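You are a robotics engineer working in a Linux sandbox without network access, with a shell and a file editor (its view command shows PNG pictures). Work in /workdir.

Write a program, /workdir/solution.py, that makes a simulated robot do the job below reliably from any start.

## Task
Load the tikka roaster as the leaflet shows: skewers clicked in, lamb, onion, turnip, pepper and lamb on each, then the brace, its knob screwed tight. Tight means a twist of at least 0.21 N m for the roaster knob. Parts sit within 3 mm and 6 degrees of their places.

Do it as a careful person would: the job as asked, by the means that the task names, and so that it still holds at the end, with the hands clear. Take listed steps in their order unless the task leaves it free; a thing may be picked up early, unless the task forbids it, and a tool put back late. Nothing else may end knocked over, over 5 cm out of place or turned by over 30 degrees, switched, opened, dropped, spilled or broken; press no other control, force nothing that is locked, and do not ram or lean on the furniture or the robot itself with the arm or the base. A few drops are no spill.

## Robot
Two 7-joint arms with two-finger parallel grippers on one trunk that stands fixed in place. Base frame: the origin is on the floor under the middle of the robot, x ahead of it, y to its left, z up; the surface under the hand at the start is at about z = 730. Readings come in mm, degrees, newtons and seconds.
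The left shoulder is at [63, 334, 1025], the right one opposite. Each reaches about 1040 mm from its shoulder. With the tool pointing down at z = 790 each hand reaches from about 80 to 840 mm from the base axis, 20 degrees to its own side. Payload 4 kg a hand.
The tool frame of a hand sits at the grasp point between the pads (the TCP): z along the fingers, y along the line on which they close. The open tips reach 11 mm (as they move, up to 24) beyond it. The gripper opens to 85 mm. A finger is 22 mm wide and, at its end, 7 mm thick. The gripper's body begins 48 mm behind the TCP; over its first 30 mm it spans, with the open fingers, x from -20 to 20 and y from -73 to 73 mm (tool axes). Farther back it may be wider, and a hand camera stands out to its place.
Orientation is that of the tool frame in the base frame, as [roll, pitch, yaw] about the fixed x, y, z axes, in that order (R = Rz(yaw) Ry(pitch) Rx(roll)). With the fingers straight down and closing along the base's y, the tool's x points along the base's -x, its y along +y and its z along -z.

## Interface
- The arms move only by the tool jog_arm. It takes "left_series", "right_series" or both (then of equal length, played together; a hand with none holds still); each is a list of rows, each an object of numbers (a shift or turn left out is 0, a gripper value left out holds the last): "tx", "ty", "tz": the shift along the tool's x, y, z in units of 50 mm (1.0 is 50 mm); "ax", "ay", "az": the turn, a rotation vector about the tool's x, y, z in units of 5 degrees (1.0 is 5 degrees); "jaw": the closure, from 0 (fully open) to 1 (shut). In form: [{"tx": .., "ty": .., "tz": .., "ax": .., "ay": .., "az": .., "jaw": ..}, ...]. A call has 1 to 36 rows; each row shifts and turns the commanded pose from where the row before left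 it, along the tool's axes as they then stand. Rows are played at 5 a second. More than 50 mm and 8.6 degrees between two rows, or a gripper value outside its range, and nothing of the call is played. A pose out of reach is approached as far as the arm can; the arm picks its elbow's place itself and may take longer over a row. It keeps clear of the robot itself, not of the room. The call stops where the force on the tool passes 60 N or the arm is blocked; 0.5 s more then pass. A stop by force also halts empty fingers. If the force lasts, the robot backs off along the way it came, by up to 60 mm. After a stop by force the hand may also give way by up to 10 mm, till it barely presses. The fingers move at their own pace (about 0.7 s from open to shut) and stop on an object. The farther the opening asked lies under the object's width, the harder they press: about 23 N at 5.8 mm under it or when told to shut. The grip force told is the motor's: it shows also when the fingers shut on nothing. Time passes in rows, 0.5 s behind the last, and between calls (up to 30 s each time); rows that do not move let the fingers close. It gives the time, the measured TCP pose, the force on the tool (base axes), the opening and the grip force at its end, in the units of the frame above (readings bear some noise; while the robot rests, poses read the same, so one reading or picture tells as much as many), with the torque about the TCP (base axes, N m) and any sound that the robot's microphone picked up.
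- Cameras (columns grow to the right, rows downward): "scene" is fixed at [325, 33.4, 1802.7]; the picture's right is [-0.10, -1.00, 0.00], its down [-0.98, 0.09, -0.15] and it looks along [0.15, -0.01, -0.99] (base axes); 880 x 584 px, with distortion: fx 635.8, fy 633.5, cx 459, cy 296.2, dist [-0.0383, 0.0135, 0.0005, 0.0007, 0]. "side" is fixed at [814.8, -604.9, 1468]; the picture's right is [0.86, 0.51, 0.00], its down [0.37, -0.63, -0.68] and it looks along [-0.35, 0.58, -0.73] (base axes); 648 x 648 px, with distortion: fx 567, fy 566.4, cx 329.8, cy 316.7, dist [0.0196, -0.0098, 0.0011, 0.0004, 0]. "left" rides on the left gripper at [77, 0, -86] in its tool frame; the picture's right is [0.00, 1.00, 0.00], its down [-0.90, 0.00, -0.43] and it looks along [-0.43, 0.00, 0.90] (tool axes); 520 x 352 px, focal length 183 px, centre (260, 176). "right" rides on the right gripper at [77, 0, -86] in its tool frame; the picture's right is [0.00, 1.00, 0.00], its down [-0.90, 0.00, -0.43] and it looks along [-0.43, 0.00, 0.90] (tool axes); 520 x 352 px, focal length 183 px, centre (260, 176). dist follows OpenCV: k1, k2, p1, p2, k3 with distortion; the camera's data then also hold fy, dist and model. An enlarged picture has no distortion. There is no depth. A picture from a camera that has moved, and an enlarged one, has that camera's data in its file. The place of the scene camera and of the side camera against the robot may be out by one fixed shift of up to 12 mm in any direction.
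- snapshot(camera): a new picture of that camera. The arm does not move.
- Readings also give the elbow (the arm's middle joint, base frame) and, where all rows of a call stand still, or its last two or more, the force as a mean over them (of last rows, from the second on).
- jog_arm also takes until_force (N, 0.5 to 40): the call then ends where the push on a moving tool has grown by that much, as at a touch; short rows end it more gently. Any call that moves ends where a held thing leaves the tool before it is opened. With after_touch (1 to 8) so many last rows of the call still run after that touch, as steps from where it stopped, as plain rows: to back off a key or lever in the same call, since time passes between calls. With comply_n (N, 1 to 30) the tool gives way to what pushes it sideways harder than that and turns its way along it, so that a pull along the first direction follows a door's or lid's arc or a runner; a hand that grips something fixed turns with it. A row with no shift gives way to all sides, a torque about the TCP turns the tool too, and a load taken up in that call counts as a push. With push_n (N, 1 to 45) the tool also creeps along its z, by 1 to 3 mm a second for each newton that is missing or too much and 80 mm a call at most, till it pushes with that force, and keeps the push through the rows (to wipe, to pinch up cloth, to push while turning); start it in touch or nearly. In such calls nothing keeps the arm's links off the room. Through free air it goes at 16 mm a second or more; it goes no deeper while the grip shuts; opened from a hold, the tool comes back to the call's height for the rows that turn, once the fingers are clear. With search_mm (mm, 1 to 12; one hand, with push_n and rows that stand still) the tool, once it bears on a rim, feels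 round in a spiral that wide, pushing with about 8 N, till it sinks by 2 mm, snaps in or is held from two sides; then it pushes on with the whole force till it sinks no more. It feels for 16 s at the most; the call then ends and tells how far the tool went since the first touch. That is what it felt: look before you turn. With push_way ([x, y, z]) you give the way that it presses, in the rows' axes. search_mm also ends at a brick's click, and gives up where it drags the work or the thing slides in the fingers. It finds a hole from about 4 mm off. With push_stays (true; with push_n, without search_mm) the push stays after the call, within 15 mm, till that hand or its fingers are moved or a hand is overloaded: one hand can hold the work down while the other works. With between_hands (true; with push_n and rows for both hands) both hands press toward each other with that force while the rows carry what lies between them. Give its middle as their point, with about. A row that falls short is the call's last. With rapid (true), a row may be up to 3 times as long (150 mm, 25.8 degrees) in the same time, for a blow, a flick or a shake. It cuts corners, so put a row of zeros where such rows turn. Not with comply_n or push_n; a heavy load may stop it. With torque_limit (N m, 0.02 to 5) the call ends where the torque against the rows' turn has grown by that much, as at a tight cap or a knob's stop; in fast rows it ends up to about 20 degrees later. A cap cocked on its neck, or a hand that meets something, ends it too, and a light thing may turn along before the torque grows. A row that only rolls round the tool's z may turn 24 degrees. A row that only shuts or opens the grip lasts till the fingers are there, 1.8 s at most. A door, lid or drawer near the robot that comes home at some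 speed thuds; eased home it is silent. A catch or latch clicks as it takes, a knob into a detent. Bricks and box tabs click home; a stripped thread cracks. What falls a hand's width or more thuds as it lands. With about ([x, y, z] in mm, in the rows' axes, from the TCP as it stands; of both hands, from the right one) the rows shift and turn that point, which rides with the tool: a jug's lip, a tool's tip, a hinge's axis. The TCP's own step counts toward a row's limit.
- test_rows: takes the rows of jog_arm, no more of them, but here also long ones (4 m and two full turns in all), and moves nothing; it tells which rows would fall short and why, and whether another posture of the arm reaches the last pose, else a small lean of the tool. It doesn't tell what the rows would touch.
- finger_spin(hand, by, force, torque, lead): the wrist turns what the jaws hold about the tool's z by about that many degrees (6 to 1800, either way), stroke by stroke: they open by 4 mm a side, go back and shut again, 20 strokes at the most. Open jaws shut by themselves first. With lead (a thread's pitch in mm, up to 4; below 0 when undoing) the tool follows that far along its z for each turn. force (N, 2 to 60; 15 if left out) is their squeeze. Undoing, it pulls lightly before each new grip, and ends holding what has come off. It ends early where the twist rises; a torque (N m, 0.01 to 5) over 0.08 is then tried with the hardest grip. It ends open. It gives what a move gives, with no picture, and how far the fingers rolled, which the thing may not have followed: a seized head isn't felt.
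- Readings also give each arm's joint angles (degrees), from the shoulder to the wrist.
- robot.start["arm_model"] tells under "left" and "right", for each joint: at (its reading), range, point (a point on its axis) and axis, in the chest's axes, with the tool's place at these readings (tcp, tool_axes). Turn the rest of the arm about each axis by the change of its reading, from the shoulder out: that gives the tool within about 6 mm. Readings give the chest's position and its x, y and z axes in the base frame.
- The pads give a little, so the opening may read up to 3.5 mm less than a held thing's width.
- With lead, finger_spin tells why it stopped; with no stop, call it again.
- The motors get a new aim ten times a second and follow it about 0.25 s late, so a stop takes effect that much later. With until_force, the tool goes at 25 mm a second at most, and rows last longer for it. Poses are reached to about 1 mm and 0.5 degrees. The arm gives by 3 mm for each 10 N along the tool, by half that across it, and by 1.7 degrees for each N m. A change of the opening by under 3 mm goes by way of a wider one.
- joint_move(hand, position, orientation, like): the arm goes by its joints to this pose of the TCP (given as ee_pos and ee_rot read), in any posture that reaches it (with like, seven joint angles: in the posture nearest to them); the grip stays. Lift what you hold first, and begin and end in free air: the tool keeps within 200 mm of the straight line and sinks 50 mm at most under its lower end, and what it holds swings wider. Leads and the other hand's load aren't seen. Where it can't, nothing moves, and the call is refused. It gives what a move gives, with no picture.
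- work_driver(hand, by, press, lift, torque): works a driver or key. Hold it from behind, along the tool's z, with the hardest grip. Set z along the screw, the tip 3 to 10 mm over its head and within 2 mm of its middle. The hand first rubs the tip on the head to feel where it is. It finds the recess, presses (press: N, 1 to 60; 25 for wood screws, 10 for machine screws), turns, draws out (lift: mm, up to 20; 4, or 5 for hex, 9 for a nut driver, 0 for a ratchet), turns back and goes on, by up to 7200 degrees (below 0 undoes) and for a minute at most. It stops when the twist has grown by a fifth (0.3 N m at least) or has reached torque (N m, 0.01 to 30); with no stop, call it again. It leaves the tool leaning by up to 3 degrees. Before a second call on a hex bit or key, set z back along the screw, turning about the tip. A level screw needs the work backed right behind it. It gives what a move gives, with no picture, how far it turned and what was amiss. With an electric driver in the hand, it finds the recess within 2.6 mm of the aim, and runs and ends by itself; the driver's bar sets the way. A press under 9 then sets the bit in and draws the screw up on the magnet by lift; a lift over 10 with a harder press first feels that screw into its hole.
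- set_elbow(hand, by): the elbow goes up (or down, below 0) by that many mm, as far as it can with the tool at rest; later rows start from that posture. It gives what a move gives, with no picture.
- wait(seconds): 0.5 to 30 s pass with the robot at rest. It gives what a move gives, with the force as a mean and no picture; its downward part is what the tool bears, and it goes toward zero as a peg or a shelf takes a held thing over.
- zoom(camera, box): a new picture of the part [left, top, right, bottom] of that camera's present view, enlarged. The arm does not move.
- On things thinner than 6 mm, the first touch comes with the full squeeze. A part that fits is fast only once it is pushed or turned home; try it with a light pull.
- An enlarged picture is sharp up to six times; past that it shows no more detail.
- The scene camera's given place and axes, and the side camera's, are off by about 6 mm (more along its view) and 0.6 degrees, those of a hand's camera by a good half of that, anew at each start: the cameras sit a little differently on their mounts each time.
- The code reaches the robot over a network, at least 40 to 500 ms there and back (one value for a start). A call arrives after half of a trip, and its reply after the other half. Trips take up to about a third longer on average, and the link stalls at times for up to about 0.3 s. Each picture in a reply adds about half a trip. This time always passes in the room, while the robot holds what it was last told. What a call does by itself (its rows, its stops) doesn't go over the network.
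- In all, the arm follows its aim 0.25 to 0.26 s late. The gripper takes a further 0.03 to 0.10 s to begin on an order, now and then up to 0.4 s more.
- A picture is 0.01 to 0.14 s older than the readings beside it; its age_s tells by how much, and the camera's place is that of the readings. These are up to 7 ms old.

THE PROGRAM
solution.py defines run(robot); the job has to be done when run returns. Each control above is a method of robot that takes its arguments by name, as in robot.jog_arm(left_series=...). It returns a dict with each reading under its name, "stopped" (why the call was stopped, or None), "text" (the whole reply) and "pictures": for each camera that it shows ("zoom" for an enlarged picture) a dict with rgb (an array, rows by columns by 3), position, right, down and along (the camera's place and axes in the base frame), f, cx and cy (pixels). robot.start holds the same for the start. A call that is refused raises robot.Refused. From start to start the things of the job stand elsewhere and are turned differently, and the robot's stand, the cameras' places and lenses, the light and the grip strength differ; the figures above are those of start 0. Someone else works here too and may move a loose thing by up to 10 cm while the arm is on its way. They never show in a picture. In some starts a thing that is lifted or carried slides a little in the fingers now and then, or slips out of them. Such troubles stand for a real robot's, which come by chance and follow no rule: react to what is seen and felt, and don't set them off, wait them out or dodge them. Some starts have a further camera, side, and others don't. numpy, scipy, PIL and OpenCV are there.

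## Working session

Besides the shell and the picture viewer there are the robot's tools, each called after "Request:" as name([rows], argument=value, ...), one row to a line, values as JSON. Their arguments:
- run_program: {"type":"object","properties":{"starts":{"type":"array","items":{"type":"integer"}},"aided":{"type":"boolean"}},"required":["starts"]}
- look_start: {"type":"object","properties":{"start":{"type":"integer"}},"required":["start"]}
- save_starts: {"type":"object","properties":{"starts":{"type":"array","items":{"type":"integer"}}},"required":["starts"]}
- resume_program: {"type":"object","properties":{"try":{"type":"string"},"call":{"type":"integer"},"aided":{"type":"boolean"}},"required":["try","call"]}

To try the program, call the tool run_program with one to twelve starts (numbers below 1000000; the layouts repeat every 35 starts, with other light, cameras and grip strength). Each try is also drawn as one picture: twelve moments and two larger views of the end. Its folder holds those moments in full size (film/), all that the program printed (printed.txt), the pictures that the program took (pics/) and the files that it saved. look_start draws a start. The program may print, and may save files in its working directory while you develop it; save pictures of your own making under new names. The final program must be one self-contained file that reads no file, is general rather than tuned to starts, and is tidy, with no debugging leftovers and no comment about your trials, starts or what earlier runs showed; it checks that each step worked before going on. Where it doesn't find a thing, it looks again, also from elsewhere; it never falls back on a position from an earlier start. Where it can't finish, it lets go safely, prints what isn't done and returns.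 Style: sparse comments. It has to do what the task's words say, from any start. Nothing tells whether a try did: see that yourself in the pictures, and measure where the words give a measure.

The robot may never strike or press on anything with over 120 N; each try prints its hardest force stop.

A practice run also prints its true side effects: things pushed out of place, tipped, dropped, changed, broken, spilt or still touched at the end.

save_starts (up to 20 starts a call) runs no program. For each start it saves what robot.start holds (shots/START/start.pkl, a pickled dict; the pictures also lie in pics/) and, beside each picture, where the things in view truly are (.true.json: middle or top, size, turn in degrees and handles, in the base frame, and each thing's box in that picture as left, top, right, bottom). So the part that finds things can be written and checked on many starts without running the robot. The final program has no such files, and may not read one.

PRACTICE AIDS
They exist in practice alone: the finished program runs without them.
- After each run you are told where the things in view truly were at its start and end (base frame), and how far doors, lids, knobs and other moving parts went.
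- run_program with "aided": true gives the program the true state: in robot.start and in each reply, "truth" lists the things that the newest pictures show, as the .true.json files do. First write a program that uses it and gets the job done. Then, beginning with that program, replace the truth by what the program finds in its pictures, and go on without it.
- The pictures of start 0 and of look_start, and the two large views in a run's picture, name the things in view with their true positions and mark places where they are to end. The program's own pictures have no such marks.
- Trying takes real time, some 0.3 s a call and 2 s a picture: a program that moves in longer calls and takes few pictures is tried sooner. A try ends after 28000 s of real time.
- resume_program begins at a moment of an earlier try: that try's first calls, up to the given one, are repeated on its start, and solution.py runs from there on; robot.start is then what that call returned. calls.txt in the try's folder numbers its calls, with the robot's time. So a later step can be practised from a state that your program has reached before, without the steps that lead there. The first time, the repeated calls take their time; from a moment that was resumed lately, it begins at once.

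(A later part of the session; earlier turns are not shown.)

```bash
cd /workdir; cat src/a_core.py src/b_shot.py
```

```text
import cv2
import numpy as np
from scipy.optimize import least_squares
from scipy.spatial import cKDTree
from scipy.spatial.transform import Rotation

UP = np.array([0.0, 0.0, 1.0])
norm, inverse = np.linalg.norm, np.linalg.inv


class Setback(Exception):
    """A step went wrong and may be tried again."""


def unit(v):
    return v / (norm(v, axis=-1, keepdims=True) + 1e-12)


def spin(axis, degrees):
    """Rotation matrices about a coordinate axis (0, 1 or 2)."""
    a = np.radians(degrees)
    i, j = (axis + 1) % 3, (axis + 2) % 3
    R = np.zeros(np.shape(a) + (3, 3))
    R[..., axis, axis] = 1
    R[..., i, i] = R[..., j, j] = np.cos(a)
    R[..., j, i] = np.sin(a)
    R[..., i, j] = -np.sin(a)
    return R


def rotation(vector):
    return Rotation.from_rotvec(vector, degrees=True).as_matrix()


def frame(p=(0, 0, 0), R=np.eye(3)):
    T = np.zeros(np.broadcast_shapes(np.shape(p)[:-1], np.shape(R)[:-2]) + (4, 4))
    T[..., :3, :3], T[..., :3, 3], T[..., 3, 3] = R, p, 1
    return T


def shifted(T, shift):
    return frame(T[..., :3, 3] + shift, T[..., :3, :3])


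def apply(T, P):
    return P @ np.swapaxes(T[..., :3, :3], -1, -2) + T[..., None, :3, 3]


def down(heading, tilt):
    """Tool pointing down, camera toward heading, then tilted so that it points that way."""
    return spin(2, heading) @ spin(0, 180) @ spin(1, tilt)


def bearing(v):
    return np.degrees(np.arctan2(v[..., 1], v[..., 0]))


def lean(T):
    return np.degrees(np.arccos(np.clip(T[..., 2, 2], -1, 1)))


def zyz(R):
    return bearing(R[..., 2]), lean(R), 180 - bearing(R[..., 2, :])


def over(value, limit):
    return np.maximum(value - limit, 0)


class Kinematics:
    UPPER, FORE, HAND = 420.8, 314.4, 309.5
    SWIVELS = np.arange(-60, 61, 10.0)

    def __init__(self, side, chest):
        self.side = side
        self.shoulder = np.array(chest) + [60, 330 * side, 0]
        self.signs = np.array([-side, 1, side, 1, side, 1, side])

    def forward(self, q):
        a = np.moveaxis(q * self.signs, -1, 0)
        upper = spin(2, a[0]) @ spin(1, a[1]) @ spin(2, a[2])
        fore = upper @ spin(1, a[3])
        R = fore @ spin(2, a[4]) @ spin(1, a[5]) @ spin(2, a[6] + 180)
        elbow = self.shoulder + self.UPPER * upper[..., 2]
        wrist = elbow + self.FORE * fore[..., 2]
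        return elbow, wrist, frame(wrist + self.HAND * R[..., 2], R)

    def postures(self, T):
        """Joint angles for each elbow swivel and both wrist folds: (..., postures, 7)."""
        w = T[..., None, :3, 3] - self.HAND * T[..., None, :3, 2] - self.shoulder
        d, a, b = norm(w, axis=-1), self.UPPER, self.FORE
        bend = np.degrees(np.arccos(np.clip((d * d - a * a - b * b) / (2 * a * b), -1, 1)))
        lift = np.degrees(np.arccos(np.clip((d * d + a * a - b * b) / (2 * a * d), -1, 1)))
        aim = spin(2, bearing(w)) @ spin(1, np.degrees(np.arccos(w[..., 2] / d)))
        upper = aim @ spin(2, self.SWIVELS) @ spin(1, -lift)
        wrist = np.swapaxes(upper @ spin(1, bend), -1, -2) @ T[..., None, :3, :3] @ spin(2, 180)
        q = np.stack(np.broadcast_arrays(*zyz(upper), bend, *zyz(wrist)), -1)
        folded = q * [1, 1, 1, 1, 1, -1, 1] + [0, 0, 0, 0, 180, 0, 180]
        return (np.concatenate([q, folded], -2) * self.signs + 180) % 360 - 180

    def strain(self, q):
        """About 0 for an easy posture, over 1 near a joint limit or a singularity."""
        a = np.abs(np.moveaxis(q, -1, 0))
        terms = [over(a[4], 135) / 28, over(a[6], 140) / 24, over(55, a[3]) / 30, over(a[3], 128) / 8,
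                 over(20, a[3]) / 4, over(32, a[5]) / 18, over(a[5], 95) / 15, over(22, a[1]) / 14, a[2] / 200]
        return sum(t * t for t in terms)


MOUNT = frame([76.8, 0, -86.5], spin(2, 90) @ spin(0, -25.5))
FOCAL, PICTURE = 183.2, np.array([520, 352])


def fingertip(opening):
    """How far the fingertips reach beyond the TCP."""
    return np.interp(opening, [0, 18, 35, 56, 70, 85], [23.5, 23.5, 23, 19.5, 16, 11])


def hand_boxes(opening):
    """The hand as boxes in the tool frame: (box, low or high corner, xyz)."""
    y, tip = opening / 2, fingertip(opening)
    finger = [[(-11, y, tip - 14), (11, y + 8, tip)], [(-11, y, tip - 38), (11, y + 14, tip - 14)],
              [(-14, y - 6, tip - 52), (14, y + 30, tip - 38)], [(-20, y - 14, tip - 68), (20, y + 38, tip - 52)],
              [(-20, 0, -95), (20, 73, min(-48, tip - 68))]]
    body = [[(-38, -45, -400), (38, 45, -85)], [(-56, -20, -120), (-20, 20, -78)], [(62, -16, -122), (100, 16, -78)],
            [(20, -10, -135), (70, 10, -104)], [(0, -50, -166), (78, 50, -136)]]
    return np.sort(np.concatenate([finger, np.array(finger) * [1, -1, 1], body]), axis=1)


def box_corners(boxes):
    return np.where(CORNERS > 0, boxes[:, 1:], boxes[:, :1])


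def grid(centre, reach, step):
    """Level points round a centre: (x, y, xyz)."""
    x, y = (np.arange(-r, r + step / 2, step) for r in np.broadcast_to(reach, 2))
    return centre + np.stack(np.broadcast_arrays(x[:, None], y, 0), -1)


def sample(image, uv):
    at = np.nan_to_num(uv, nan=-9).reshape(-1, 2).astype(np.float32) - 0.5
    n = len(at)
    at = np.resize(at, (n // 1024 + 1, 1024, 2))
    values = cv2.remap(image, at, None, cv2.INTER_LINEAR, borderValue=(np.nan,) * 4)
    return values.reshape((-1,) + image.shape[2:])[:n].reshape(uv.shape[:-1] + image.shape[2:])


class Shot:
    """A hand camera's picture as white-balanced log colours; what the hand hides is NaN."""

    def __init__(self, picture, camera, tool, opening):
        self.camera, self.tool, self.rgb = camera, tool, picture["rgb"]
        self.f, self.centre = picture["f"], np.array([picture["cx"], picture["cy"]])
        self.log = cv2.GaussianBlur(np.log(self.rgb.astype(np.float32) + 10), (0, 0), 0.8) - camera.white
        margin = 0.8 if camera.calibrated else 6
        fingers = box_corners(hand_boxes(opening)[:10] + [[-margin], [margin]])
        self.hide(apply(tool, np.maximum(fingers, [-99, -99, -75])))

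    def hide(self, bodies):
        """Blanks out convex bodies, each given by its corners."""
        hidden = np.zeros(self.log.shape[:2], np.uint8)
        for body in bodies:
            corners = self.project(body)
            corners = corners[np.isfinite(corners[:, 0])]
            if len(corners):
                cv2.fillConvexPoly(hidden, cv2.convexHull(corners.astype(np.int32)), 1)
        self.log[hidden > 0] = np.nan

    @property
    def pose(self):
        return self.tool @ self.camera.mount

    @property
    def eye(self):
        return self.pose[:3, 3]

    def project(self, P):
        pose = self.pose
        q = (P - pose[:3, 3]) @ pose[:3, :3]
        return q[..., :2] / np.where(q[..., 2:] > 1, q[..., 2:], np.nan) * self.f + self.centre

    def rays(self, uv):
        xy = (uv - self.centre) / self.f
        return unit(np.concatenate([xy, np.ones_like(xy[..., :1])], -1)) @ self.pose[:3, :3].T

    def on_level(self, uv, z):
        ray = self.rays(uv)
        return self.eye + ray * (z - self.eye[2]) / ray[..., 2:]

    def scale(self, P):
        """Pixels to the millimetre at P."""
        return self.f / ((P - self.eye) @ self.pose[:3, 2])

    def colours(self, P):
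        return sample(self.log, self.project(P))

    def across(self, P, tangents):
        """Where outline points appear, and the picture's direction across the outline there."""
        uv = self.project(P)
        along = unit(self.project(P + 0.1 * tangents) - uv)
        return uv, np.stack([-along[..., 1], along[..., 0]], -1)

    def step(self, uv, normal, polarity, width=0.8):
        """Edge strength: the rise in brightness (polarity 1 or -1) or any change of colour (0)."""
        change = sample(self.log, uv + width * normal) - sample(self.log, uv - width * normal)
        return np.where(polarity == 0, norm(change, axis=-1) / 1.7, polarity * change.mean(-1))


class Camera:
    def __init__(self):
        self.mount, self.calibrated, self.white = MOUNT, False, np.zeros(3, np.float32)

    def balance(self, shots, bare_points):
        """Takes the usual colour at these points for white."""
        self.white = np.nanmedian([shot.colours(bare_points) for shot in shots[::3]], (0, 1, 2)).astype(np.float32)
        for shot in shots:
            shot.log -= self.white


def outline(points, tangents, polarity=0):
    """Rows of point, tangent and edge polarity."""
    points, tangents = np.broadcast_arrays(points, tangents)
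    return np.concatenate([points, tangents, np.full(points.shape[:-1] + (1,), polarity)], -1).reshape(-1, 7)


def circle(centre, radius, count, polarity=0, R=np.eye(3)):
    turns = R @ spin(2, np.arange(count) * 360 / count)
    return outline(centre + radius * turns[..., 0], turns[..., 1], polarity)


def line(a, b, count, polarity=0):
    a, b = np.array(a, float), np.array(b, float)
    return outline(a + np.linspace(0, 1, count)[:, None] * (b - a), unit(b - a), polarity)


def polygon(corners, spacing):
    sides = zip(corners, np.roll(corners, -1, 0))
    return np.vstack([line(a, b, int(norm(b - a) / spacing) + 2)[1:-1] for a, b in sides])


def placed(T, model):
    return np.c_[apply(T, model[:, :3]), model[:, 3:6] @ T[:3, :3].T, model[:, 6]]


def flanks(a, b, radii, count, eye):
    """The two edges that a rod or a cone from a to b shows to the eye."""
    side = unit(np.cross(b - a, a - eye))
    return np.vstack([line(a + k * radii[0] * side, b + k * radii[-1] * side, count) for k in (1, -1)])


def silhouette(model, thickness, eye):
    """A plate's outline as the eye sees it: the lower edge where its side faces the eye."""
    facing = np.cross(eye - model[:, :3], model[:, 3:6])[:, 2] > 0
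    return model - np.outer(facing, [0, 0, thickness, 0, 0, 0, 0])


def edge_score(shots, model, poses, slack=1.0):
    """How well an outline, set at each of the poses, lies on edges of the pictures."""
    total = count = 0
    for shot in shots:
        P, tangents = apply(poses, model[:, :3]), model[:, 3:6] @ np.swapaxes(poses[..., :3, :3], -1, -2)
        uv, normal = shot.across(P, tangents)
        strength = shot.step(uv, normal, model[:, 6], np.maximum(slack * shot.scale(P), 0.8)[..., None])
        total = total + np.nansum(np.tanh(strength / 0.15), -1)
        count = count + np.isfinite(strength).sum(-1)
    return total / np.maximum(count, 0.5 * len(model))


def find_edges(shot, model, reach):
    """For each outline point the strongest edge within reach (mm) across it; NaN where there is none."""
    uv, normal = shot.across(model[:, :3], model[:, 3:6])
    scale = shot.scale(model[:, :3])[:, None]
    offsets = np.linspace(-1, 1, 25) * np.maximum(reach * scale, 1.5)
    strength = shot.step(uv[:, None] + offsets[..., None] * normal[:, None], normal[:, None], model[:, 6:])
    seen = np.isfinite(strength).all(1)
    strength, i = np.nan_to_num(strength), np.arange(len(uv))
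    peak = strength.argmax(1)
    j = np.clip(peak, 1, 23)
    before, top, after = strength[i, j - 1], strength[i, j], strength[i, j + 1]
    offset = offsets[i, j] + (offsets[:, 1] - offsets[:, 0]) * (before - after) / (2 * (before - 2 * top + after) - 1e-6)
    offset[~seen | (peak != j) | (top < 0.03)] = np.nan
    return uv + offset[:, None] * normal, normal / scale, seen


def fit_outline(shots, model, x, spread, reaches):
    """Moves the parameters x of model(x, shot) onto the pictures' edges; spread is how far each may be off.
    Returns them with the share of the visible outline that lies on an edge."""
    start = x = np.array(x, float)
    spread = np.array(spread, float)
    for reach in reaches:
        edges = [find_edges(shot, model(x, shot), reach) for shot in shots]

        def misses(x):
            found = []
            for shot, (uv, normal, _) in zip(shots, edges):
                points = model(x, shot)[:, :3]
                found.append(((shot.project(points) - uv) * normal).sum(1))
            return np.concatenate(found)

        miss = misses(x)
        slopes = np.stack([(misses(x + step) - miss) / 1e-3 for step in np.diag(spread) * 1e-3], 1)
        usable = np.isfinite(slopes).all(1)
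        miss, slopes, change = miss[usable], slopes[usable], np.zeros(len(x))
        for width in reach * np.array([1, 0.7, 0.5, 0.35, 0.25, 0.25]):
            weights = 1 / (1 + ((miss + slopes @ change) / width) ** 2) ** 2 / (0.3 + width) ** 2
            change = -np.linalg.solve(slopes.T * weights @ slopes + np.eye(len(x)),
                                      slopes.T * weights @ miss + (x - start) / spread)
        x = x + change * spread
    seen = sum(e[2].sum() for e in edges)
    return x, np.sum(np.abs(misses(x)) < reaches[-1] / 2) / max(seen, 0.25 * len(usable))


def flat_edges(shot, points):
    """The edges seen at a grid of level points, as doubled directions of length 0 to 1."""
    view = np.stack([cv2.GaussianBlur(c, (3, 3), 0.6) for c in np.moveaxis(shot.colours(points), -1, 0)], -1)
    gx, gy = np.gradient(view, axis=(0, 1))
    edges = ((gx + 1j * gy) ** 2).sum(-1)
    return edges / (np.abs(edges) + 1e-3)


def spread_over(values, kernel):
    return cv2.filter2D(np.nan_to_num(values).astype(np.float32), -1, kernel.astype(np.float32),
                        borderType=cv2.BORDER_CONSTANT)


def disc(outer, inner=0.0):
    r = norm(grid(np.zeros(3), int(outer) + 1, 1), axis=-1)
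    kernel = (r <= outer) & (r >= inner)
    return kernel / kernel.sum()


def match_flat(shots, model, points, turns, bonus=0):
    """Searches a grid of level points for a flat outline; returns its best pose and the score, 0 to 1."""
    step = points[1, 0, 0] - points[0, 0, 0]
    edges = np.array([flat_edges(shot, points) for shot in shots])
    edges = np.nansum(edges, 0) / np.maximum(np.isfinite(edges).sum(0), 1)
    best = (-np.inf, None)
    for turn in turns:
        m = placed(frame(R=spin(2, turn)), model)
        cells = np.round(m[:, :2] / step).astype(int)
        half = np.abs(cells).max(0)
        kernel = np.zeros(2 * half + 1, complex)
        np.add.at(kernel, tuple((cells + half).T), -(m[:, 3] + 1j * m[:, 4]) ** 2 / len(m))
        score = spread_over(edges.real, kernel.real) + spread_over(edges.imag, kernel.imag) + bonus
        at = np.unravel_index(score.argmax(), score.shape)
        if score[at] > best[0]:
            best = (score[at], frame(points[at], spin(2, turn)))
    return best[1], best[0]
```

```bash
cd /workdir; cat src/c_things.py src/d_parts.py
```

```text
TABLE, BOARD = 730.0, 739.0
COUNTER, COUNTER_REACH = np.array([590.0, 110.0, TABLE]), (380, 520)
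THIRDS = spin(2, np.array([0, 120, 240]))
ALL_ROUND = spin(2, np.arange(0, 360, 15))
SOCKETS = THIRDS @ np.array([56.0, 0, 0])
RIM, BOSS, COLLAR, SHOULDER, STUD, ROD = 22.0, 19.2, 32.6, 152.0, 170.0, 133.5
LEAFLET = np.array([[0, 210, 0], [0, -210, 0], [0, -210, 297], [0, 210, 297]]) @ spin(1, 30).T
STAND = np.array([[25, 78, 0], [-25, 78, 0], [-25, -78, 0], [25, -78, 0]], float)


def coloured(name, log):
    red, yellow, light = log[..., 0] - log[..., 1], log[..., 1] - log[..., 2], log.mean(-1)
    green = yellow - 1.2 * red
    return {"lamb": lambda: (red > 0.33) & (yellow > -0.15) & (np.abs(yellow - 0.8 * red + 0.38) > 0.085),
            "onion": lambda: (green < -0.1) & (yellow < np.minimum(0.16 - 0.45 * red, 0.04)) & (light > -1.1),
            "turnip": lambda: (green > 0.09) & (np.abs(red) < 0.115) & (light > -0.7),
            "pepper": lambda: red < -0.25,
            "wood": lambda: (np.abs(red - 0.2) < 0.1) & (green > 0.05) & (yellow > 0.22),
            "board": lambda: coloured("wood", log) | (red > 0.4) & (np.abs(yellow - 0.8 * red + 0.38) < 0.085),
            "black": lambda: (light < -0.65) & (np.abs(red) < 0.2) & (np.abs(yellow) < 0.2),
            "bare": lambda: (np.abs(green) < 0.08) & (np.abs(red) < 0.12) & (light > -0.65)}[name]()


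def views_of(shots, points, steepest=10.0):
    """The colours of the points in each picture, but for those seen at too flat an angle."""
    views = np.array([shot.colours(points) for shot in shots])
    for view, shot in zip(views, shots):
        ray = shot.eye - points
        view[norm(ray[..., :2], axis=-1) > steepest * ray[..., 2]] = np.nan
    return views


def colour_share(name, shots, points, steepest=10.0):
    """For each point, the share of the pictures that show this colour there; NaN where none shows it."""
    views = views_of(shots, points, steepest)
    seen = np.isfinite(views[..., 0]).sum(0)
    return coloured(name, views).sum(0) / np.where(seen, seen, np.nan)


def mean_over(share, kernel, least=0.4):
    return spread_over(share, kernel) / np.maximum(spread_over(np.isfinite(share), kernel), least)


def peaks(score, points, floor, apart):
    """The best places of a score over a grid of points, best first."""
    found, score = [], score.copy()
    while score.max() > floor and len(found) < 20:
        at = np.unravel_index(score.argmax(), score.shape)
        found.append((points[at], score[at]))
        score[norm(points - points[at], axis=-1) < apart] = floor
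    return found


def balls(points, radius):
    points = np.reshape(points, (-1, 3))
    return np.c_[points, np.full(len(points), radius)]


def column(foot, top, radius, spacing=5):
    return balls(np.linspace(foot, top, int(norm(top - foot) / spacing) + 2), radius)


def placed_balls(T, body):
    return np.c_[apply(T, body[:, :3]), body[:, 3]]


def nudged(pose, x, pivot=np.zeros(3)):
    return pose @ frame(pivot + x[:3], rotation(x[3:])) @ frame(-pivot)


def find_wall(shots):
    points = grid(COUNTER + [0, 470, 0], (350, 200), 2)
    return match_flat(shots, line([-300, 0, 0], [300, 0, 0], 150), points, np.arange(-4, 4.1, 0.25))


def find_leaflet(shots):
    points = grid(COUNTER + [220, -60, 6], (130, 400), 2)
    foot = match_flat(shots, line(*LEAFLET[:2], 100), points, np.arange(-6, 6.1, 0.5))[0]
    poses = foot @ frame(grid(np.zeros(3), (15, 200), 3).reshape(-1, 3))
    scores = edge_score(shots, polygon(LEAFLET, 12), poses, 2.5)
    return poses[scores.argmax()], scores.max()


def find_stand(shots, centre, reach):
    points = grid(centre + 18 * UP, reach, 2)
    wood = spread_over(colour_share("wood", shots, points), disc(16))
    return match_flat(shots, polygon(STAND, 3), points, np.arange(0, 180, 3), np.minimum(wood, 0.25) - 0.25)


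def seen_from(pose, shot):
    """Where the eye is in the frame of a pose."""
    return (shot.eye - pose[:3, 3]) @ pose[:3, :3]


class Part:
    """Something to be fitted. Its z points up once it is in place; tilts and margins (of the opening) map to costs."""

    turns, handle = ALL_ROUND, np.zeros(3)
    firm, clearance = True, 1.5
    skews, slides, pivots, play, clear = [], [0], [0], 1.5, 0.45

    def __init__(self, pose, doubt=0.0):
        self.pose, self.doubt = pose, doubt
        self.floors, self.bumps = [TABLE], np.zeros((0, 4))
        self.held, self.origin, self.missed = None, None, []

    @property
    def at(self):
        return self.pose[:3, 3]

    @property
    def hulls(self):
        return box_corners(self.box[None])

    def fit(self, shots, spread, reaches):
        """Moves the pose onto the pictures' edges; returns the share of the outline that lies on them."""
        def model(x, shot):
            pose = nudged(self.pose, x, self.handle)
            return placed(pose, self.outline(seen_from(pose, shot)))

        x, quality = fit_outline(shots, model, np.zeros(6), spread, reaches)
        self.pose = nudged(self.pose, x, self.handle)
        return quality

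    def shows(self, shot):
        """Whether the picture shows the part at its pose."""
        return type(self)(self.pose).fit([shot], [1, 1, 1, 0.5, 0.5, 0.5], [2, 1.5]) > 0.35

    def best_of(self, shots, poses, slack):
        poses = poses.reshape(-1, 4, 4)
        scores = sum(edge_score([shot], self.outline(seen_from(self.pose, shot)), poses, slack) for shot in shots)
        self.pose = poses[scores.argmax()]

    def span(self, held):
        """The width between the fingers."""
        return self.width

    def follow(self, shot):
        """Moves a held part's pose only if the picture clearly shows that it has slid by more than its play."""
        before, closing = self.pose, shot.tool[:3, 1] @ self.pose[:3, :3]
        pivoted = before @ frame(self.handle, rotation(np.outer(self.pivots, closing))) @ frame(-self.handle)
        self.best_of([shot], pivoted[:, None] @ frame(np.outer(self.slides, np.cross(closing, UP))), 0.6)
        if self.fit([shot], self.looseness, [2, 1.5, 1.2]) < self.clear or norm((self.pose - before)[:3, 3]) < self.play:
            self.pose = before


class Skewer(Part):
    kind, width, radius, handle = "skewer", 4.8, 90, 112 * UP
    tilts, margins = {12: 0.1, 20: 0, 30: 0.5, 65: 1.5}, {15: 0}
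    pivots, play, clear, looseness = np.arange(-6, 6, 0.25), 2.0, 0.6, [0.5, 0.3, 1.5, 0.3, 1, 0.01]
    box = np.array([[-10, -10, -26], [10, 10, ROD]])
    hulls = box_corners(np.array([[[-11, -11, -15], [11, 11, 1]], [[-3, -3, 0], [3, 3, ROD]]]))
    body = np.vstack([column(0 * UP, (ROD - 2.5) * UP, 2.5), balls(-7 * UP, 11)])

    @staticmethod
    def rod(foot, top, eye):
        return np.vstack([flanks(foot, top - 13 * UP, [2.5], 14, eye),
                          flanks(top - 11 * UP, top - 2 * UP, [2.3, 1.0], 3, eye)])

    def outline(self, eye):
        return np.vstack([circle(-1 * UP, 10, 36), self.rod(8 * UP, ROD * UP, eye)])

    @classmethod
    def search(cls, scene, shots, centre, reach):
        stand, score = find_stand(shots, centre, reach)
        if score < 0.5:
            return []
        scene.stand = stand
        holes = stand @ frame(np.outer([-50, 0, 50], [0, 1, 0]) + 13.7 * UP)
        wood = [np.nan_to_num(colour_share("wood", shots, grid(hole[:3, 3], 5, 1)), nan=1).mean() for hole in holes]
        return [cls(hole) for hole, share in zip(holes, wood) if share < 0.5]

    def locate(self, shots):
        self.pose = frame(self.at)
        self.best_of(shots, shifted(self.pose, grid(np.zeros(3), 7, 1)), 1.5)
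        self.best_of(shots, frame(self.at, rotation(grid(np.zeros(3), 5, 0.4).reshape(-1, 3))), 1.0)
        return self.fit(shots, [3, 3, 0.3, 1.5, 1.5, 0.01], [3, 2, 1.5, 1]) > 0.35 and self.shows(shots[-1])


def brace_plan():
    end, hole = SOCKETS[0], [1, 1, 1, -1, -1, -1, 1]
    arm = np.vstack([line([45, 6, 0], [17, 6, 0], 10), line([17, -6, 0], [45, -6, 0], 10), circle(end, 4, 10) * hole,
                     np.delete(circle(end, 11, 24), range(10, 15), 0), circle(np.zeros(3), 16, 36)[3:10]])
    return np.vstack([circle(np.zeros(3), 4.5, 12) * hole] + [placed(frame(R=R @ spin(2, 180)), arm) for R in THIRDS])


class Brace(Part):
    kind, width, radius, handle = "brace", 11.8, 75, np.array([-31.0, 0, -2])
    turns, tilts, margins = THIRDS, {0: 0.15, 12: 0, 24: 0.3, 40: 1}, {14: 0}
    slides, pivots, play, looseness = np.arange(-7, 8), np.arange(-16, 17, 2), 0.3, [2, 0.7, 1, 1, 3, 2]
    plan, box = brace_plan(), np.array([[-67, -67, -4], [67, 67, 0]])
    hulls = apply(frame(R=THIRDS)[:, None], box_corners(np.array([[[-68, -12, -4], [14, 12, 0]]])))[:, 0]
    body = np.vstack([balls(circle(-11 * UP, 23, 16)[:, :3], 11), balls(-11 * UP, 11)]
                     + [column(-4 * UP, -1.1 * end - 4 * UP, 5) for end in SOCKETS])

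    def outline(self, eye):
        return silhouette(self.plan, 4, eye)

    @classmethod
    def search(cls, scene, shots, centre, reach):
        found = [match_flat(shots, cls.plan, grid(centre + height * UP, reach, 2), np.arange(0, 120, 4))
                 for height in (22.4, 4)]
        pose, score = max(found, key=lambda match: match[1])
        return [cls(pose)] if score > 0.4 else []

    def locate(self, shots):
        turned = self.pose @ frame(R=spin(2, np.arange(-6, 7, 3)))
        self.best_of(shots, shifted(turned[:, None, None], grid(np.zeros(3), 6, 1.5)), 1.5)
        quality = self.fit(shots, [4, 4, 2, 0.3, 0.3, 3], [3, 2, 1.5, 1])
        self.floors = [self.at[2] - 4 - self.clearance]
        return quality > 0.35 and self.shows(shots[-1])


class Knob(Part):
    kind, width, radius, clearance = "knob", 31.4, 35, 3.0
    tilts, margins = {0: 0, 25: 0, 40: 0.2, 65: 1}, {18: 0, 9: 0.5}
    slides, looseness = np.arange(-7, 7, 0.5), [2, 0.5, 2, 0.1, 1, 0.01]
    box, body = np.array([[-16, -16, -10], [16, 16, 10]]), balls(-4 * UP, 18)

    def outline(self, eye):
        return silhouette(circle(10 * UP, 15.2, 48), 12, eye)

    @classmethod
    def search(cls, scene, shots, centre, reach):
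        points = grid(centre + 14 * UP, reach, 2)
        light = np.nanmean(views_of(shots, points, 1.3), (0, -1))
        light = np.where(np.isfinite(light), mean_over(light, disc(4), 0.1), np.nan)
        ring = [np.roll(light, at, (0, 1)) for at in circle(np.zeros(3), 14, 8)[:, :2].round().astype(int)]
        contrast = np.sort(np.nan_to_num(ring - light), 0)[2]
        score = np.minimum(contrast, 1) * spread_over(colour_share("black", shots, points, 1.3), disc(7))
        score[norm(points - scene.roaster.at, axis=-1) < 105] = 0
        return [cls(frame(at - 4 * UP), 1 - value) for at, value in peaks(score, points, 0.4, 40)[:3]]

    def locate(self, shots):
        self.best_of(shots, shifted(self.pose, grid(np.zeros(3), 8, 1)), 2.0)
        self.fit(shots, [4, 4, 2, 0.01, 0.01, 0.01], [3, 2, 1.5])
        return all(self.shows(shot) for shot in shots)

    def shows(self, shot):
        inner, outer = (colour_share("black", [shot], circle(self.at, radius, 36)[:, :3]) for radius in (10, 24))
        return np.nanmean(inner) > 0.6 and np.nanmean(outer) < 0.6


class Piece(Part):
    """Food: a box with round corners and edges, pierced along z."""

    firm, radius, margins = False, 45, {16: 0, 8: 0.5}
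    turns = np.array([spin(0, flip) @ spin(2, turn) for flip in (0, 180) for turn in range(0, 360, 90)])
    tilts = {-15: 1.2, 0: 0.3, 12: 0.1, 22: 0, 30: 0, 40: 0.2, 50: 0.5, 60: 0.8, 70: 1.1}
    skews, slides, looseness = [-30, -15, 15, 30, 45], np.arange(-9, 9, 0.5), [1, 1, 0.5, 2, 2, 3]

    def __init__(self, pose, doubt=0.0):
        super().__init__(pose, doubt)
        half = np.array([self.width + 2, self.width + 2, self.height]) / 2
        self.box = np.array([-half, half])
        self.body = balls(grid(np.zeros(3), half[0] - half[2], half[0] - half[2]), half[2])

    @classmethod
    def search(cls, scene, shots, centre, reach):
        points = grid(centre + 14 * UP, reach, 2)
        share = colour_share(cls.kind, shots, points, 1.3)
        found = []
        for at, score in peaks(mean_over(share, disc(8)) - mean_over(share, disc(17, 13)), points, 0.3, 30):
            piece = cls(frame(at))
            miss = piece.measure([shot for shot in shots if np.isfinite(views_of([shot], at[None], 1.3)).all()])
            piece.pose[:3, 3], piece.doubt = at, 1 - score + miss / 4
            if piece.doubt < 1.4:
                piece.settle(shots)
                found.append(piece)
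        return found

    def own(self, view, away):
        return coloured(self.kind, view)

    def signs(self, shot):
        """The planes from the eye that graze the piece, as normals, and the ray to its hole if one shows."""
        scale, uv = shot.scale(self.at), shot.project(self.at)
        cells = grid(np.zeros(3), 40, 0.5)[..., :2]
        view = sample(shot.log, uv + cells * scale)
        away = norm(cells, axis=-1)
        mask = (spread_over(self.own(view, away) & (away < 34), disc(5)) > 0.45).astype(np.uint8)
        labels = cv2.connectedComponents(mask)[1]
        votes = np.bincount(labels[(away < 15) & (mask > 0)], minlength=2)
        if votes.max() < 400:
            return np.zeros((0, 3)), None
        hull = cv2.convexHull(np.argwhere(np.isin(labels, np.flatnonzero(votes > 150)))[:, ::-1].astype(np.int32))
        corners = hull[:, 0, ::-1]
        outward = spin(2, np.arange(0, 360, 12))[:, :2, 0]
        extreme = corners[(corners @ outward.T).argmax(0)]
        at = uv + (cells[tuple(extreme.T)] + 0.25 * outward) * scale
        clear = np.isfinite(sample(shot.log, at + 2.5 * scale * outward)[:, 0])
        normals = unit(np.cross(shot.rays(at + outward[:, ::-1] * [-1, 1]), shot.rays(at)))

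        inside = cv2.fillConvexPoly(np.zeros(mask.shape, np.uint8), hull, 1)
        light = np.where(inside, view[..., 1 if self.kind == "pepper" else 0], np.nan)
        dark = mean_over(light, disc(15, 10), 0.1) - spread_over(light, disc(6))
        dark[spread_over(inside, disc(13)) < 0.93] = 0
        peak = np.unravel_index(dark.argmax(), dark.shape)
        return normals[clear], shot.rays(uv + cells[peak] * scale) if dark[peak] > 0.25 else None

    def extent(self, directions):
        """How far the piece reaches in these directions of its own frame."""
        half_width, half_height, corners = self.shape
        across = half_width * norm(directions[..., :2], corners, axis=-1)
        return (across ** 1.25 + np.abs(half_height * directions[..., 2]) ** 1.25) ** 0.8

    def span(self, held):
        return self.width + 2 * (self.extent(held[..., 1, :3]) - self.shape[0])

    def outline(self, eye):
        toward = unit(eye)
        around = rotation(np.outer(np.linspace(0, 360, 49), toward)) @ unit(np.cross(toward, [0.3, 1, 0]))
        normals = unit(around + np.outer(self.extent(around), toward) / norm(eye))[:, None]
        rim = (self.extent(normals + 0.02 * np.eye(3)) - self.extent(normals - 0.02 * np.eye(3))) / 0.04
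        length = np.r_[0, np.cumsum(norm(np.cross(np.diff(rim, axis=0), toward), axis=1))]
        rim = np.transpose([np.interp(np.linspace(0, length[-1], 49), length, values) for values in rim.T])
        edge = outline((rim[1:] + rim[:-1]) / 2, unit(np.diff(rim, axis=0)))
        return np.vstack([edge, circle((self.height / 2 - 2.5) * UP, 3.6, 12)])

    def measure(self, shots):
        """Fits the pose to the outlines and the hole; returns how far the outlines miss it, in mm."""
        signs = [(shot.eye, *self.signs(shot)) for shot in shots]
        signs = [sign for sign in signs if len(sign[1]) >= 12]
        if not signs:
            return np.inf
        normals = np.vstack([planes for _, planes, _ in signs])
        offsets = np.concatenate([planes @ eye for eye, planes, _ in signs])

        def misses(R, centre):
            found = [centre @ normals.T + self.extent(normals @ R) - offsets]
            for eye, _, hole in signs:
                facing = (R[..., 2] * unit(eye - centre)).sum(-1, keepdims=True)
                if hole is None:
                    found += [6 * over(np.abs(facing), 0.5)] * 2
                else:
                    mouth = np.sign(facing) * np.clip((np.sqrt(over(1, facing ** 2)) - 0.08) / 0.22, 0, 1)
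                    found += [np.cross(hole, centre + mouth * (self.height / 2 - 2) * R[..., 2] - eye)] * 2
            return np.concatenate(found, -1)

        turns = np.concatenate([spin(2, heading) @ spin(1, tilt) @ spin(2, np.arange(0, 90, 10) - heading)
                                for tilt in range(0, 91, 15) for heading in range(0, 360, 15)])
        weak, usual = np.diag([0.01, 0.01, 0.3]), np.r_[self.at[:2], TABLE + 14]
        centres = (offsets - self.extent(normals @ turns)) @ normals + usual @ weak
        centres = centres @ inverse(normals.T @ normals + weak)
        best = np.log1p(misses(turns, centres) ** 2).sum(-1).argmin()
        fit = least_squares(lambda x: np.r_[misses(rotation(x[3:]) @ turns[best], x[:3]), (x[:3] - usual) / [40, 40, 14]],
                            np.r_[centres[best], 0, 0, 0], loss="cauchy", f_scale=0.8, x_scale=[1, 1, 1, 4, 4, 4])
        R = rotation(fit.x[3:]) @ turns[best]
        self.pose = frame(fit.x[:3], R if R[2, 2] > 0 else R @ spin(0, 180))
        return np.percentile(np.abs(fit.fun[:len(normals)]), 75)

    def settle(self, shots):
        """Sets the piece square on what it lies on, unless it leans on something."""
        foot = np.r_[self.at[:2], BOARD - 4]
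        ring = np.vstack([circle(foot, radius, 48)[:, :3] for radius in (29, 34)])
        other = max(1 - np.nanmean(colour_share(self.kind, shots, ring)), 0.1)
        bare, board = (np.nanmean(colour_share(name, shots, ring)) / other for name in ("bare", "board"))
        even = max(bare, board) > 0.95
        nearest = np.abs(self.pose[2, :3]).argmax()
        upward = self.pose[:3, nearest] * np.sign(self.pose[2, nearest])
        askew = np.degrees(np.arccos(min(upward[2], 1)))
        self.floors = [TABLE, BOARD]
        if askew < 12 or even:
            level = self.at[2] - (self.height if nearest == 2 else self.width + 1) / 2
            floor = BOARD if (board > bare if even else level > BOARD - 4 and board > 0.15) else TABLE
            if even or abs(level - floor) < 4.5:
                R = rotation(askew * unit(np.cross(upward, UP))) @ self.pose[:3, :3]
                self.pose = frame(self.at + (floor - level) * UP, R)
                self.floors = sorted({floor, BOARD})

    def shows(self, shot):
        ring = np.vstack([circle(self.height / 2 * UP, radius, 24)[:, :3] for radius in (8, 10, 12)])
        return np.nanmean(colour_share(self.kind, [shot], apply(self.pose, ring))) > 0.4

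    def locate(self, shots):
        if len(self.signs(shots[-1])[0]) < 12 or self.measure(shots) > 1.5:
            return False
        self.settle(shots)
        self.bumps = surroundings(shots, self)
        return True


class Lamb(Piece):
    kind, width, height, shape, pinch = "lamb", 33.0, 26.0, (16.8, 13.4, 1.49), 4.5

    def own(self, view, away):
        """Its sheen can have the red board's colour, which counts only where no board is near."""
        if coloured("board", view)[away > 28].mean() > 0.02:
            return coloured("lamb", view)
        return view[..., 0] - view[..., 1] > 0.32


class Onion(Piece):
    kind, width, height, shape, pinch = "onion", 34.0, 16.0, (17.4, 8.3, 1.27), 2.9


class Turnip(Piece):
    kind, width, height, shape, pinch = "turnip", 30.3, 21.0, (15.6, 10.8, 1.22), 3.0


class Pepper(Piece):
    kind, width, height, shape, pinch = "pepper", 35.0, 15.0, (17.7, 7.8, 1.33), 3.8


FOODS = [Lamb, Onion, Turnip, Pepper]
LAYERS = [*FOODS, Lamb]


def surroundings(shots, piece):
    """Balls for the boards and for whatever else stands round a piece, from their colours."""
    points = grid(np.r_[piece.at[:2], BOARD - 3], 90, 2)
    bare, board = (colour_share(name, shots, points) for name in ("bare", "board"))
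    food = spread_over(sum(colour_share(kind.kind, shots, points) for kind in FOODS) > 0.6, disc(5)) > 0.6
    free = (spread_over(food, disc(4)) > 0.02) | np.isnan(bare)
    core = (spread_over((board > 0) | free, disc(7)) > 0.93) & (spread_over(board > 0, disc(7)) > 0.3)
    flat = spread_over(core, disc(8)) > 0.01
    other = spread_over((bare == 0) & ~flat & ~free, disc(1.5)) > 0.85
    near = (norm(points - piece.at, axis=-1) < 75) & (np.indices(flat.shape) % 2 == 0).all(0)
    return np.vstack([balls(points[near & flat & (board > 0.6)], 3)]
                     + [balls(points[near & other] + height * UP, 3) for height in (3, 15, 27)])
```

```bash
cd /workdir; cat src/e_scene.py src/f_arm.py
```

```text
class Roaster:
    """The dish with its post; stacks holds None for an empty socket, else the pieces on that skewer."""

    def __init__(self):
        self.pose, self.stacks = None, [None] * 3
        self.braced = self.tight = False

    @property
    def at(self):
        return self.pose[:3, 3]

    def top(self, slot):
        return COLLAR + sum(piece.height for piece in self.stacks[slot])

    def lacking(self):
        """The kinds of the parts still to be fitted, in their order."""
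        kinds = [Skewer] * self.stacks.count(None)
        kinds += [kind for layer, kind in enumerate(LAYERS) for stack in self.stacks if len(stack or []) <= layer]
        return kinds + [Brace] * (not self.braced) + [Knob] * (not self.tight)

    def add(self, part, seat):
        slot = norm(SOCKETS - seat[:3, 3], axis=1).argmin()
        if isinstance(part, Skewer):
            self.stacks[slot] = []
        elif isinstance(part, Piece):
            self.stacks[slot].append(part)
        self.braced |= isinstance(part, Brace)

    def outline(self, eye):
        lines = [circle(RIM * UP, 96, 72, 1), circle(RIM * UP, 92, 48, 1), circle(STUD * UP, 3, 16),
                 flanks((SHOULDER + 5) * UP, (STUD - 3) * UP, [4], 4, eye)]
        if self.braced:
            return np.vstack(lines + [silhouette(placed(self.brace_seats()[0], Brace.plan), 4, eye)])
        lines += [circle(SHOULDER * UP, 7, 20), flanks(100 * UP, (SHOULDER - 4) * UP, [7.3], 12, eye)]
        for slot, socket in enumerate(SOCKETS):
            if self.stacks[slot] is None:
                lines += [circle(socket + BOSS * UP, 4.4, 12, 1), circle(socket + BOSS * UP, 8.85, 16, -1)]
            else:
                lines.append(Skewer.rod(socket + (self.top(slot) + 8) * UP, socket + (COLLAR + ROD) * UP, eye))
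            if self.stacks[slot] == []:
                lines.append(circle(socket + (COLLAR - 1) * UP, 10, 20))
        return np.vstack(lines)

    def stack_hulls(self):
        return [apply(self.pose, socket + np.vstack([circle(z * UP, 22, 8)[:, :3] for z in (COLLAR, self.top(slot))]))
                for slot, socket in enumerate(SOCKETS) if self.stacks[slot]]

    def body(self):
        parts = [balls(circle(z * UP, 93, 100)[:, :3], 3) for z in (8, RIM - 3)]
        parts += [column(12 * UP, (SHOULDER - 5) * UP, 7.3), column(SHOULDER * UP, (STUD - 4) * UP, 4),
                  balls(SOCKETS + 10 * UP, 10)]
        for slot, socket in enumerate(SOCKETS):
            if self.stacks[slot] is not None:
                parts.append(placed_balls(frame(socket + COLLAR * UP), Skewer.body))
            if self.stacks[slot]:
                parts += [column(edge + (COLLAR + 8) * UP, edge + (self.top(slot) - 8) * UP, 8, 8)
                          for edge in circle(socket, 12, 8)[:, :3]]
        return placed_balls(self.pose, np.vstack(parts))

    def fit(self, shots, reaches, rim_only=False):
        def moved(x):
            return self.pose @ frame([x[0], x[1], 0], spin(2, x[2]))

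        def model(x, shot):
            return placed(moved(x), self.outline(seen_from(moved(x), shot))[:72 if rim_only else None])

        x, quality = fit_outline(shots, model, np.zeros(3), [6, 6, 3], reaches)
        self.pose = moved(x)
        return quality

    def find(self, shots):
        """Looks for the black dish anywhere on the counter."""
        points = grid(COUNTER + RIM * UP, COUNTER_REACH, 4)
        black = colour_share("black", shots, points)
        found = peaks(mean_over(black, disc(23, 18)) - mean_over(black, disc(29, 26)), points, 0.45, 150)
        if found:
            self.pose = frame(found[0][0] - RIM * UP, np.eye(3) if self.pose is None else self.pose[:3, :3])
            self.fit(shots, [10, 6, 3], rim_only=True)
        return bool(found)

    def find_turn(self, shots, slack):
        poses = self.pose @ frame(R=spin(2, np.arange(-60, 60, 0.5)))
        scores = sum(edge_score([shot], self.outline(seen_from(self.pose, shot))[120:], poses, slack) for shot in shots)
        self.pose = poses[scores.argmax()]

    def calibrate(self, camera, shots):
        """Fits the roaster's pose and the camera's mount together; returns whether they fit well."""
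        def model(x, shot, count=None):
            camera.mount = nudged(MOUNT, x[4:])
            self.pose = pose @ frame(x[:3], spin(2, x[3]))
            return placed(self.pose, self.outline(seen_from(self.pose, shot))[:count])

        pose = self.pose
        x = fit_outline(shots, lambda x, shot: model(x, shot, 72), np.zeros(10), [10, 10, 1, 0.1, 4, 4, 4, 0.4, 0.4, 0.4],
                        [12, 6, 3])[0]
        model(x, shots[0])
        self.find_turn(shots, 2)
        pose, x[:4] = self.pose, 0
        pose[2, 3] = TABLE
        x, quality = fit_outline(shots, model, x, [5, 5, 0.3, 3, 5, 5, 5, 1, 1, 1], [6, 4, 3, 2, 1, 0.8])
        model(x, shots[0])
        self.pose[2, 3] = TABLE
        camera.calibrated = quality > 0.5
        if not camera.calibrated:
            camera.mount = MOUNT
        return camera.calibrated

    @staticmethod
    def brace_seats():
        return frame((SHOULDER + 4) * UP, THIRDS @ spin(2, 180))

    def goal(self, part):
        """Where this part may go next."""
        if isinstance(part, Brace):
            return Goal(self, self.brace_seats(), STUD - SHOULDER, 5)
        if isinstance(part, Knob):
            return Goal(self, frame((STUD + 4) * UP, ALL_ROUND), 6, 0)
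        layers = [-1 if stack is None else len(stack) for stack in self.stacks]
        slots = np.flatnonzero(np.array(layers) == min(layers))
        if isinstance(part, Skewer):
            height, rise, slack = COLLAR, 13, 0
        else:
            height, rise = self.top(slots[0]) + part.height / 2, COLLAR + ROD - self.top(slots[0])
            slack = rise - 24
        seats = frame(SOCKETS[slots, None] + height * UP, ALL_ROUND).reshape(-1, 4, 4)
        return Goal(self, seats, rise, slack)


class Goal:
    """Seats in a base's frame. A part enters rise above its seat and may be let go slack above it."""

    def __init__(self, base, seats, rise, slack):
        self.base, self.seats, self.rise, self.slack = base, seats, rise, slack
        self.costs = np.zeros(len(seats))

    def shun(self, seat):
        self.costs += 2 * (norm(self.seats - seat, axis=(1, 2)) < 0.8)


class Scene:
    def __init__(self, wall):
        self.roaster, self.parts, self.wall = Roaster(), [], wall
        self.leaflet = self.stand = self.puck = self.bare = None

    def furniture(self):
        """The leaflet's wedge: its face and its two sides."""
        if self.leaflet is None:
            return np.zeros((0, 4))
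        edges = np.linspace(LEAFLET[:2], LEAFLET[:1:-1], 26)
        face = balls(np.linspace(edges[:, 0], edges[:, 1], 36), 5)
        sides = [column(top * [1, 1, 0], top, 5, 14) for top in edges[::2].reshape(-1, 3)]
        return placed_balls(self.leaflet, np.vstack([face, *sides]) * [1, 0.985, 1, 1] + [3, 0, -2, 0])

    def obstacles(self, skip=None):
        found = [self.furniture(), self.roaster.body()]
        found += [placed_balls(part.pose, part.body) for part in self.parts if part is not skip]
        if self.stand is not None:
            found.append(placed_balls(self.stand, balls(grid(-8 * UP, (18, 72), 9), 8)))
        if self.puck is not None:
            found.append(placed_balls(self.puck, Brace.body[:17]))
        return np.vstack(found)

    def wall_gap(self, points):
        return (self.wall[:3, 3] - points) @ self.wall[:3, 1]

    def search(self, kind, shots, centre=COUNTER, reach=COUNTER_REACH):
        """Loose parts of a kind in the pictures; the leaflet's drawings and what is on the skewers are left out."""
        for shot in shots:
            shot.hide([apply(self.leaflet, LEAFLET), *self.roaster.stack_hulls()])
        found = kind.search(self, shots, np.r_[centre[:2], TABLE], reach)
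        return [part for part in found if self.wall_gap(part.at) > 8]

    def resting_place(self, part):
        """Where a part can be put down: its stand, or a bare place within easy reach of both arms."""
        if part.origin is not None:
            return Goal(Part(part.origin), frame(R=part.turns), 30, 0)
        points, bare = self.bare
        nearest = cKDTree(self.obstacles(part)[:, :2]).query(points[..., :2])[0]
        score = np.minimum(nearest, 110) - 0.15 * norm(points[..., :2] - [430, 30], axis=-1)
        score -= 400 * (1 - spread_over(bare, disc(10)))
        spot = points[np.unravel_index(score.argmax(), score.shape)]
        return Goal(Part(frame(spot)), frame(-part.box[0, 2] * UP, ALL_ROUND), 20, 0)


AXES = ("tx", "ty", "tz", "ax", "ay", "az")
OPEN = 85.2


def turn_between(a, b):
    return Rotation.from_matrix(a[:3, :3].T @ b[:3, :3]).as_rotvec(degrees=True)


class Arm:
    def __init__(self, robot, readings, name):
        self.robot, self.readings, self.name = robot, readings, name
        self.side = 1 if name == "left" else -1
        self.kinematics = Kinematics(self.side, readings["chest position"])
        self.camera = Camera()
        self.rest = frame([350, 320 if name == "left" else -380, TABLE + 280], down(0, 0))
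        self.parked = apply(self.rest, np.array([[0, 0, 0], [0, 0, -150], [0, 0, -310], [-150, 0, -370]]))
        self.load, self.way_out, self.heard = None, [], ""

    def call(self, control, **arguments):
        reply = getattr(self.robot, control)(**arguments)
        self.readings.update(reply)
        self.heard += " ".join(line for line in reply["text"].splitlines() if line.startswith("heard"))
        return reply

    def reading(self, name):
        return np.array(self.readings[f"{self.name}_{name}"], float)

    @property
    def tool(self):
        return frame(self.reading("ee_pos"), Rotation.from_euler("xyz", self.reading("ee_rot"), degrees=True).as_matrix())

    @property
    def joints(self):
        return self.reading("joint angles")

    @property
    def opening(self):
        return float(self.reading("grip_width"))

    @property
    def squeeze(self):
        return float(self.reading("finger_force"))

    @property
    def holding(self):
        return self.squeeze > 1.8 and self.opening > 2

    @property
    def resting(self):
        return norm(self.tool - self.rest) < 15

    def play(self, rows, **options):
        """Plays rows; returns whether they ran to their end."""
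        for first in range(0, len(rows), 36):
            stopped = self.call("jog_arm", **{self.name + "_series": rows[first:first + 36]}, **options)["stopped"]
            self.check_load()
            if stopped:
                return False
        return True

    def check_load(self):
        if self.load and not self.holding:
            raise Setback(f"the {self.load.kind} left the fingers")
        if self.load:
            self.load.pose = self.tool @ self.load.held

    def jog(self, *legs, opening=None, **options):
        """Moves in straight lines; each leg is a pose and the millimetres to a row."""
        rows, at = [], self.tool
        for target, step in legs:
            shift, turn = (target[:3, 3] - at[:3, 3]) @ at[:3, :3], turn_between(at, target)
            count = int(max(norm(shift) / step, norm(turn) / 7)) + 1
            for i in range(count):
                along = shift @ rotation(turn * i / count)
                rows.append(dict(zip(AXES, (np.r_[along / 50, turn / 5] / count).tolist())))
            at = target
        if opening is not None:
            rows[0]["jaw"] = 1 - opening / OPEN
        return self.play(rows + [{}], **options)

    def move(self, *legs, opening=None):
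        if not self.jog(*legs, opening=opening) or norm((self.tool - legs[-1][0])[:3, 3]) > 12:
            raise Setback(f"the {self.name} hand didn't get where it was sent")

    def align(self, target, within=0.6):
        for _ in range(3):
            if norm((self.tool - target)[:3, 3]) > within or norm(turn_between(self.tool, target)) > 0.6:
                self.move((target, 8))

    def swing(self, target, posture):
        angles = Rotation.from_matrix(target[:3, :3]).as_euler("xyz", degrees=True)
        reply = self.call("joint_move", hand=self.name, position=target[:3, 3].tolist(),
                          orientation=angles.tolist(), like=posture.tolist())
        self.check_load()
        if reply["stopped"] or norm((self.tool - target)[:3, 3]) > 12:
            raise Setback(f"the {self.name} arm was stopped on its way")
        self.play([{}])

    def set_opening(self, *widths):
        self.play([{"jaw": 1 - float(np.clip(width / OPEN, 0, 1))} for width in widths] + [{}])

    def grasp(self, part):
        """Shuts on a part; food is squeezed only as hard as it bears."""
        held = inverse(self.tool) @ part.pose
        span = part.span(held)
        if part.firm:
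            self.set_opening(0)
        else:
            asked = span - part.pinch
            self.set_opening(span + 3, asked)
            for _ in range(4):
                if 8 < self.squeeze < 21 or asked < part.width - 7:
                    break
                asked += -3.1 if self.squeeze < 2.5 else (self.squeeze - 14) / 5.5
                self.set_opening(asked)
        if self.squeeze < 5 or not part.width - 4 < self.opening < span + 5:
            raise Setback(f"the fingers missed the {part.kind}")
        held[1, 3] -= apply(held, part.handle[None])[0, 1]
        self.load, part.held = part, held

    def release(self, margin):
        opening, self.load = max(self.opening, self.load.width, 11) + margin, None
        self.set_opening(opening)

    def look(self, point=None, radius=None, box=None):
        """A picture of the hand's camera: all of it, a box, or what lies within a radius of a point."""
        if point is not None:
            q = apply(inverse(self.tool @ self.camera.mount), point[None])[0]
            half = np.clip(radius * FOCAL * norm(q) / q[2] ** 2, 29.5, PICTURE[1] / 2) * PICTURE / PICTURE[1]
            middle = np.clip(q[:2] / q[2] * FOCAL + PICTURE / 2, half, PICTURE - half)
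            box = np.r_[middle - half, middle + half].round().astype(int).tolist()
        if box is None:
            picture = self.call("snapshot", camera=self.name)["pictures"][self.name]
        else:
            picture = self.call("zoom", camera=self.name, box=box)["pictures"]["zoom"]
        return Shot(picture, self.camera, self.tool, self.opening)

    def look_past_load(self, *where):
        shot = self.look(*where)
        if self.load:
            shot.hide(apply(self.load.pose, self.load.hulls))
        return shot
```

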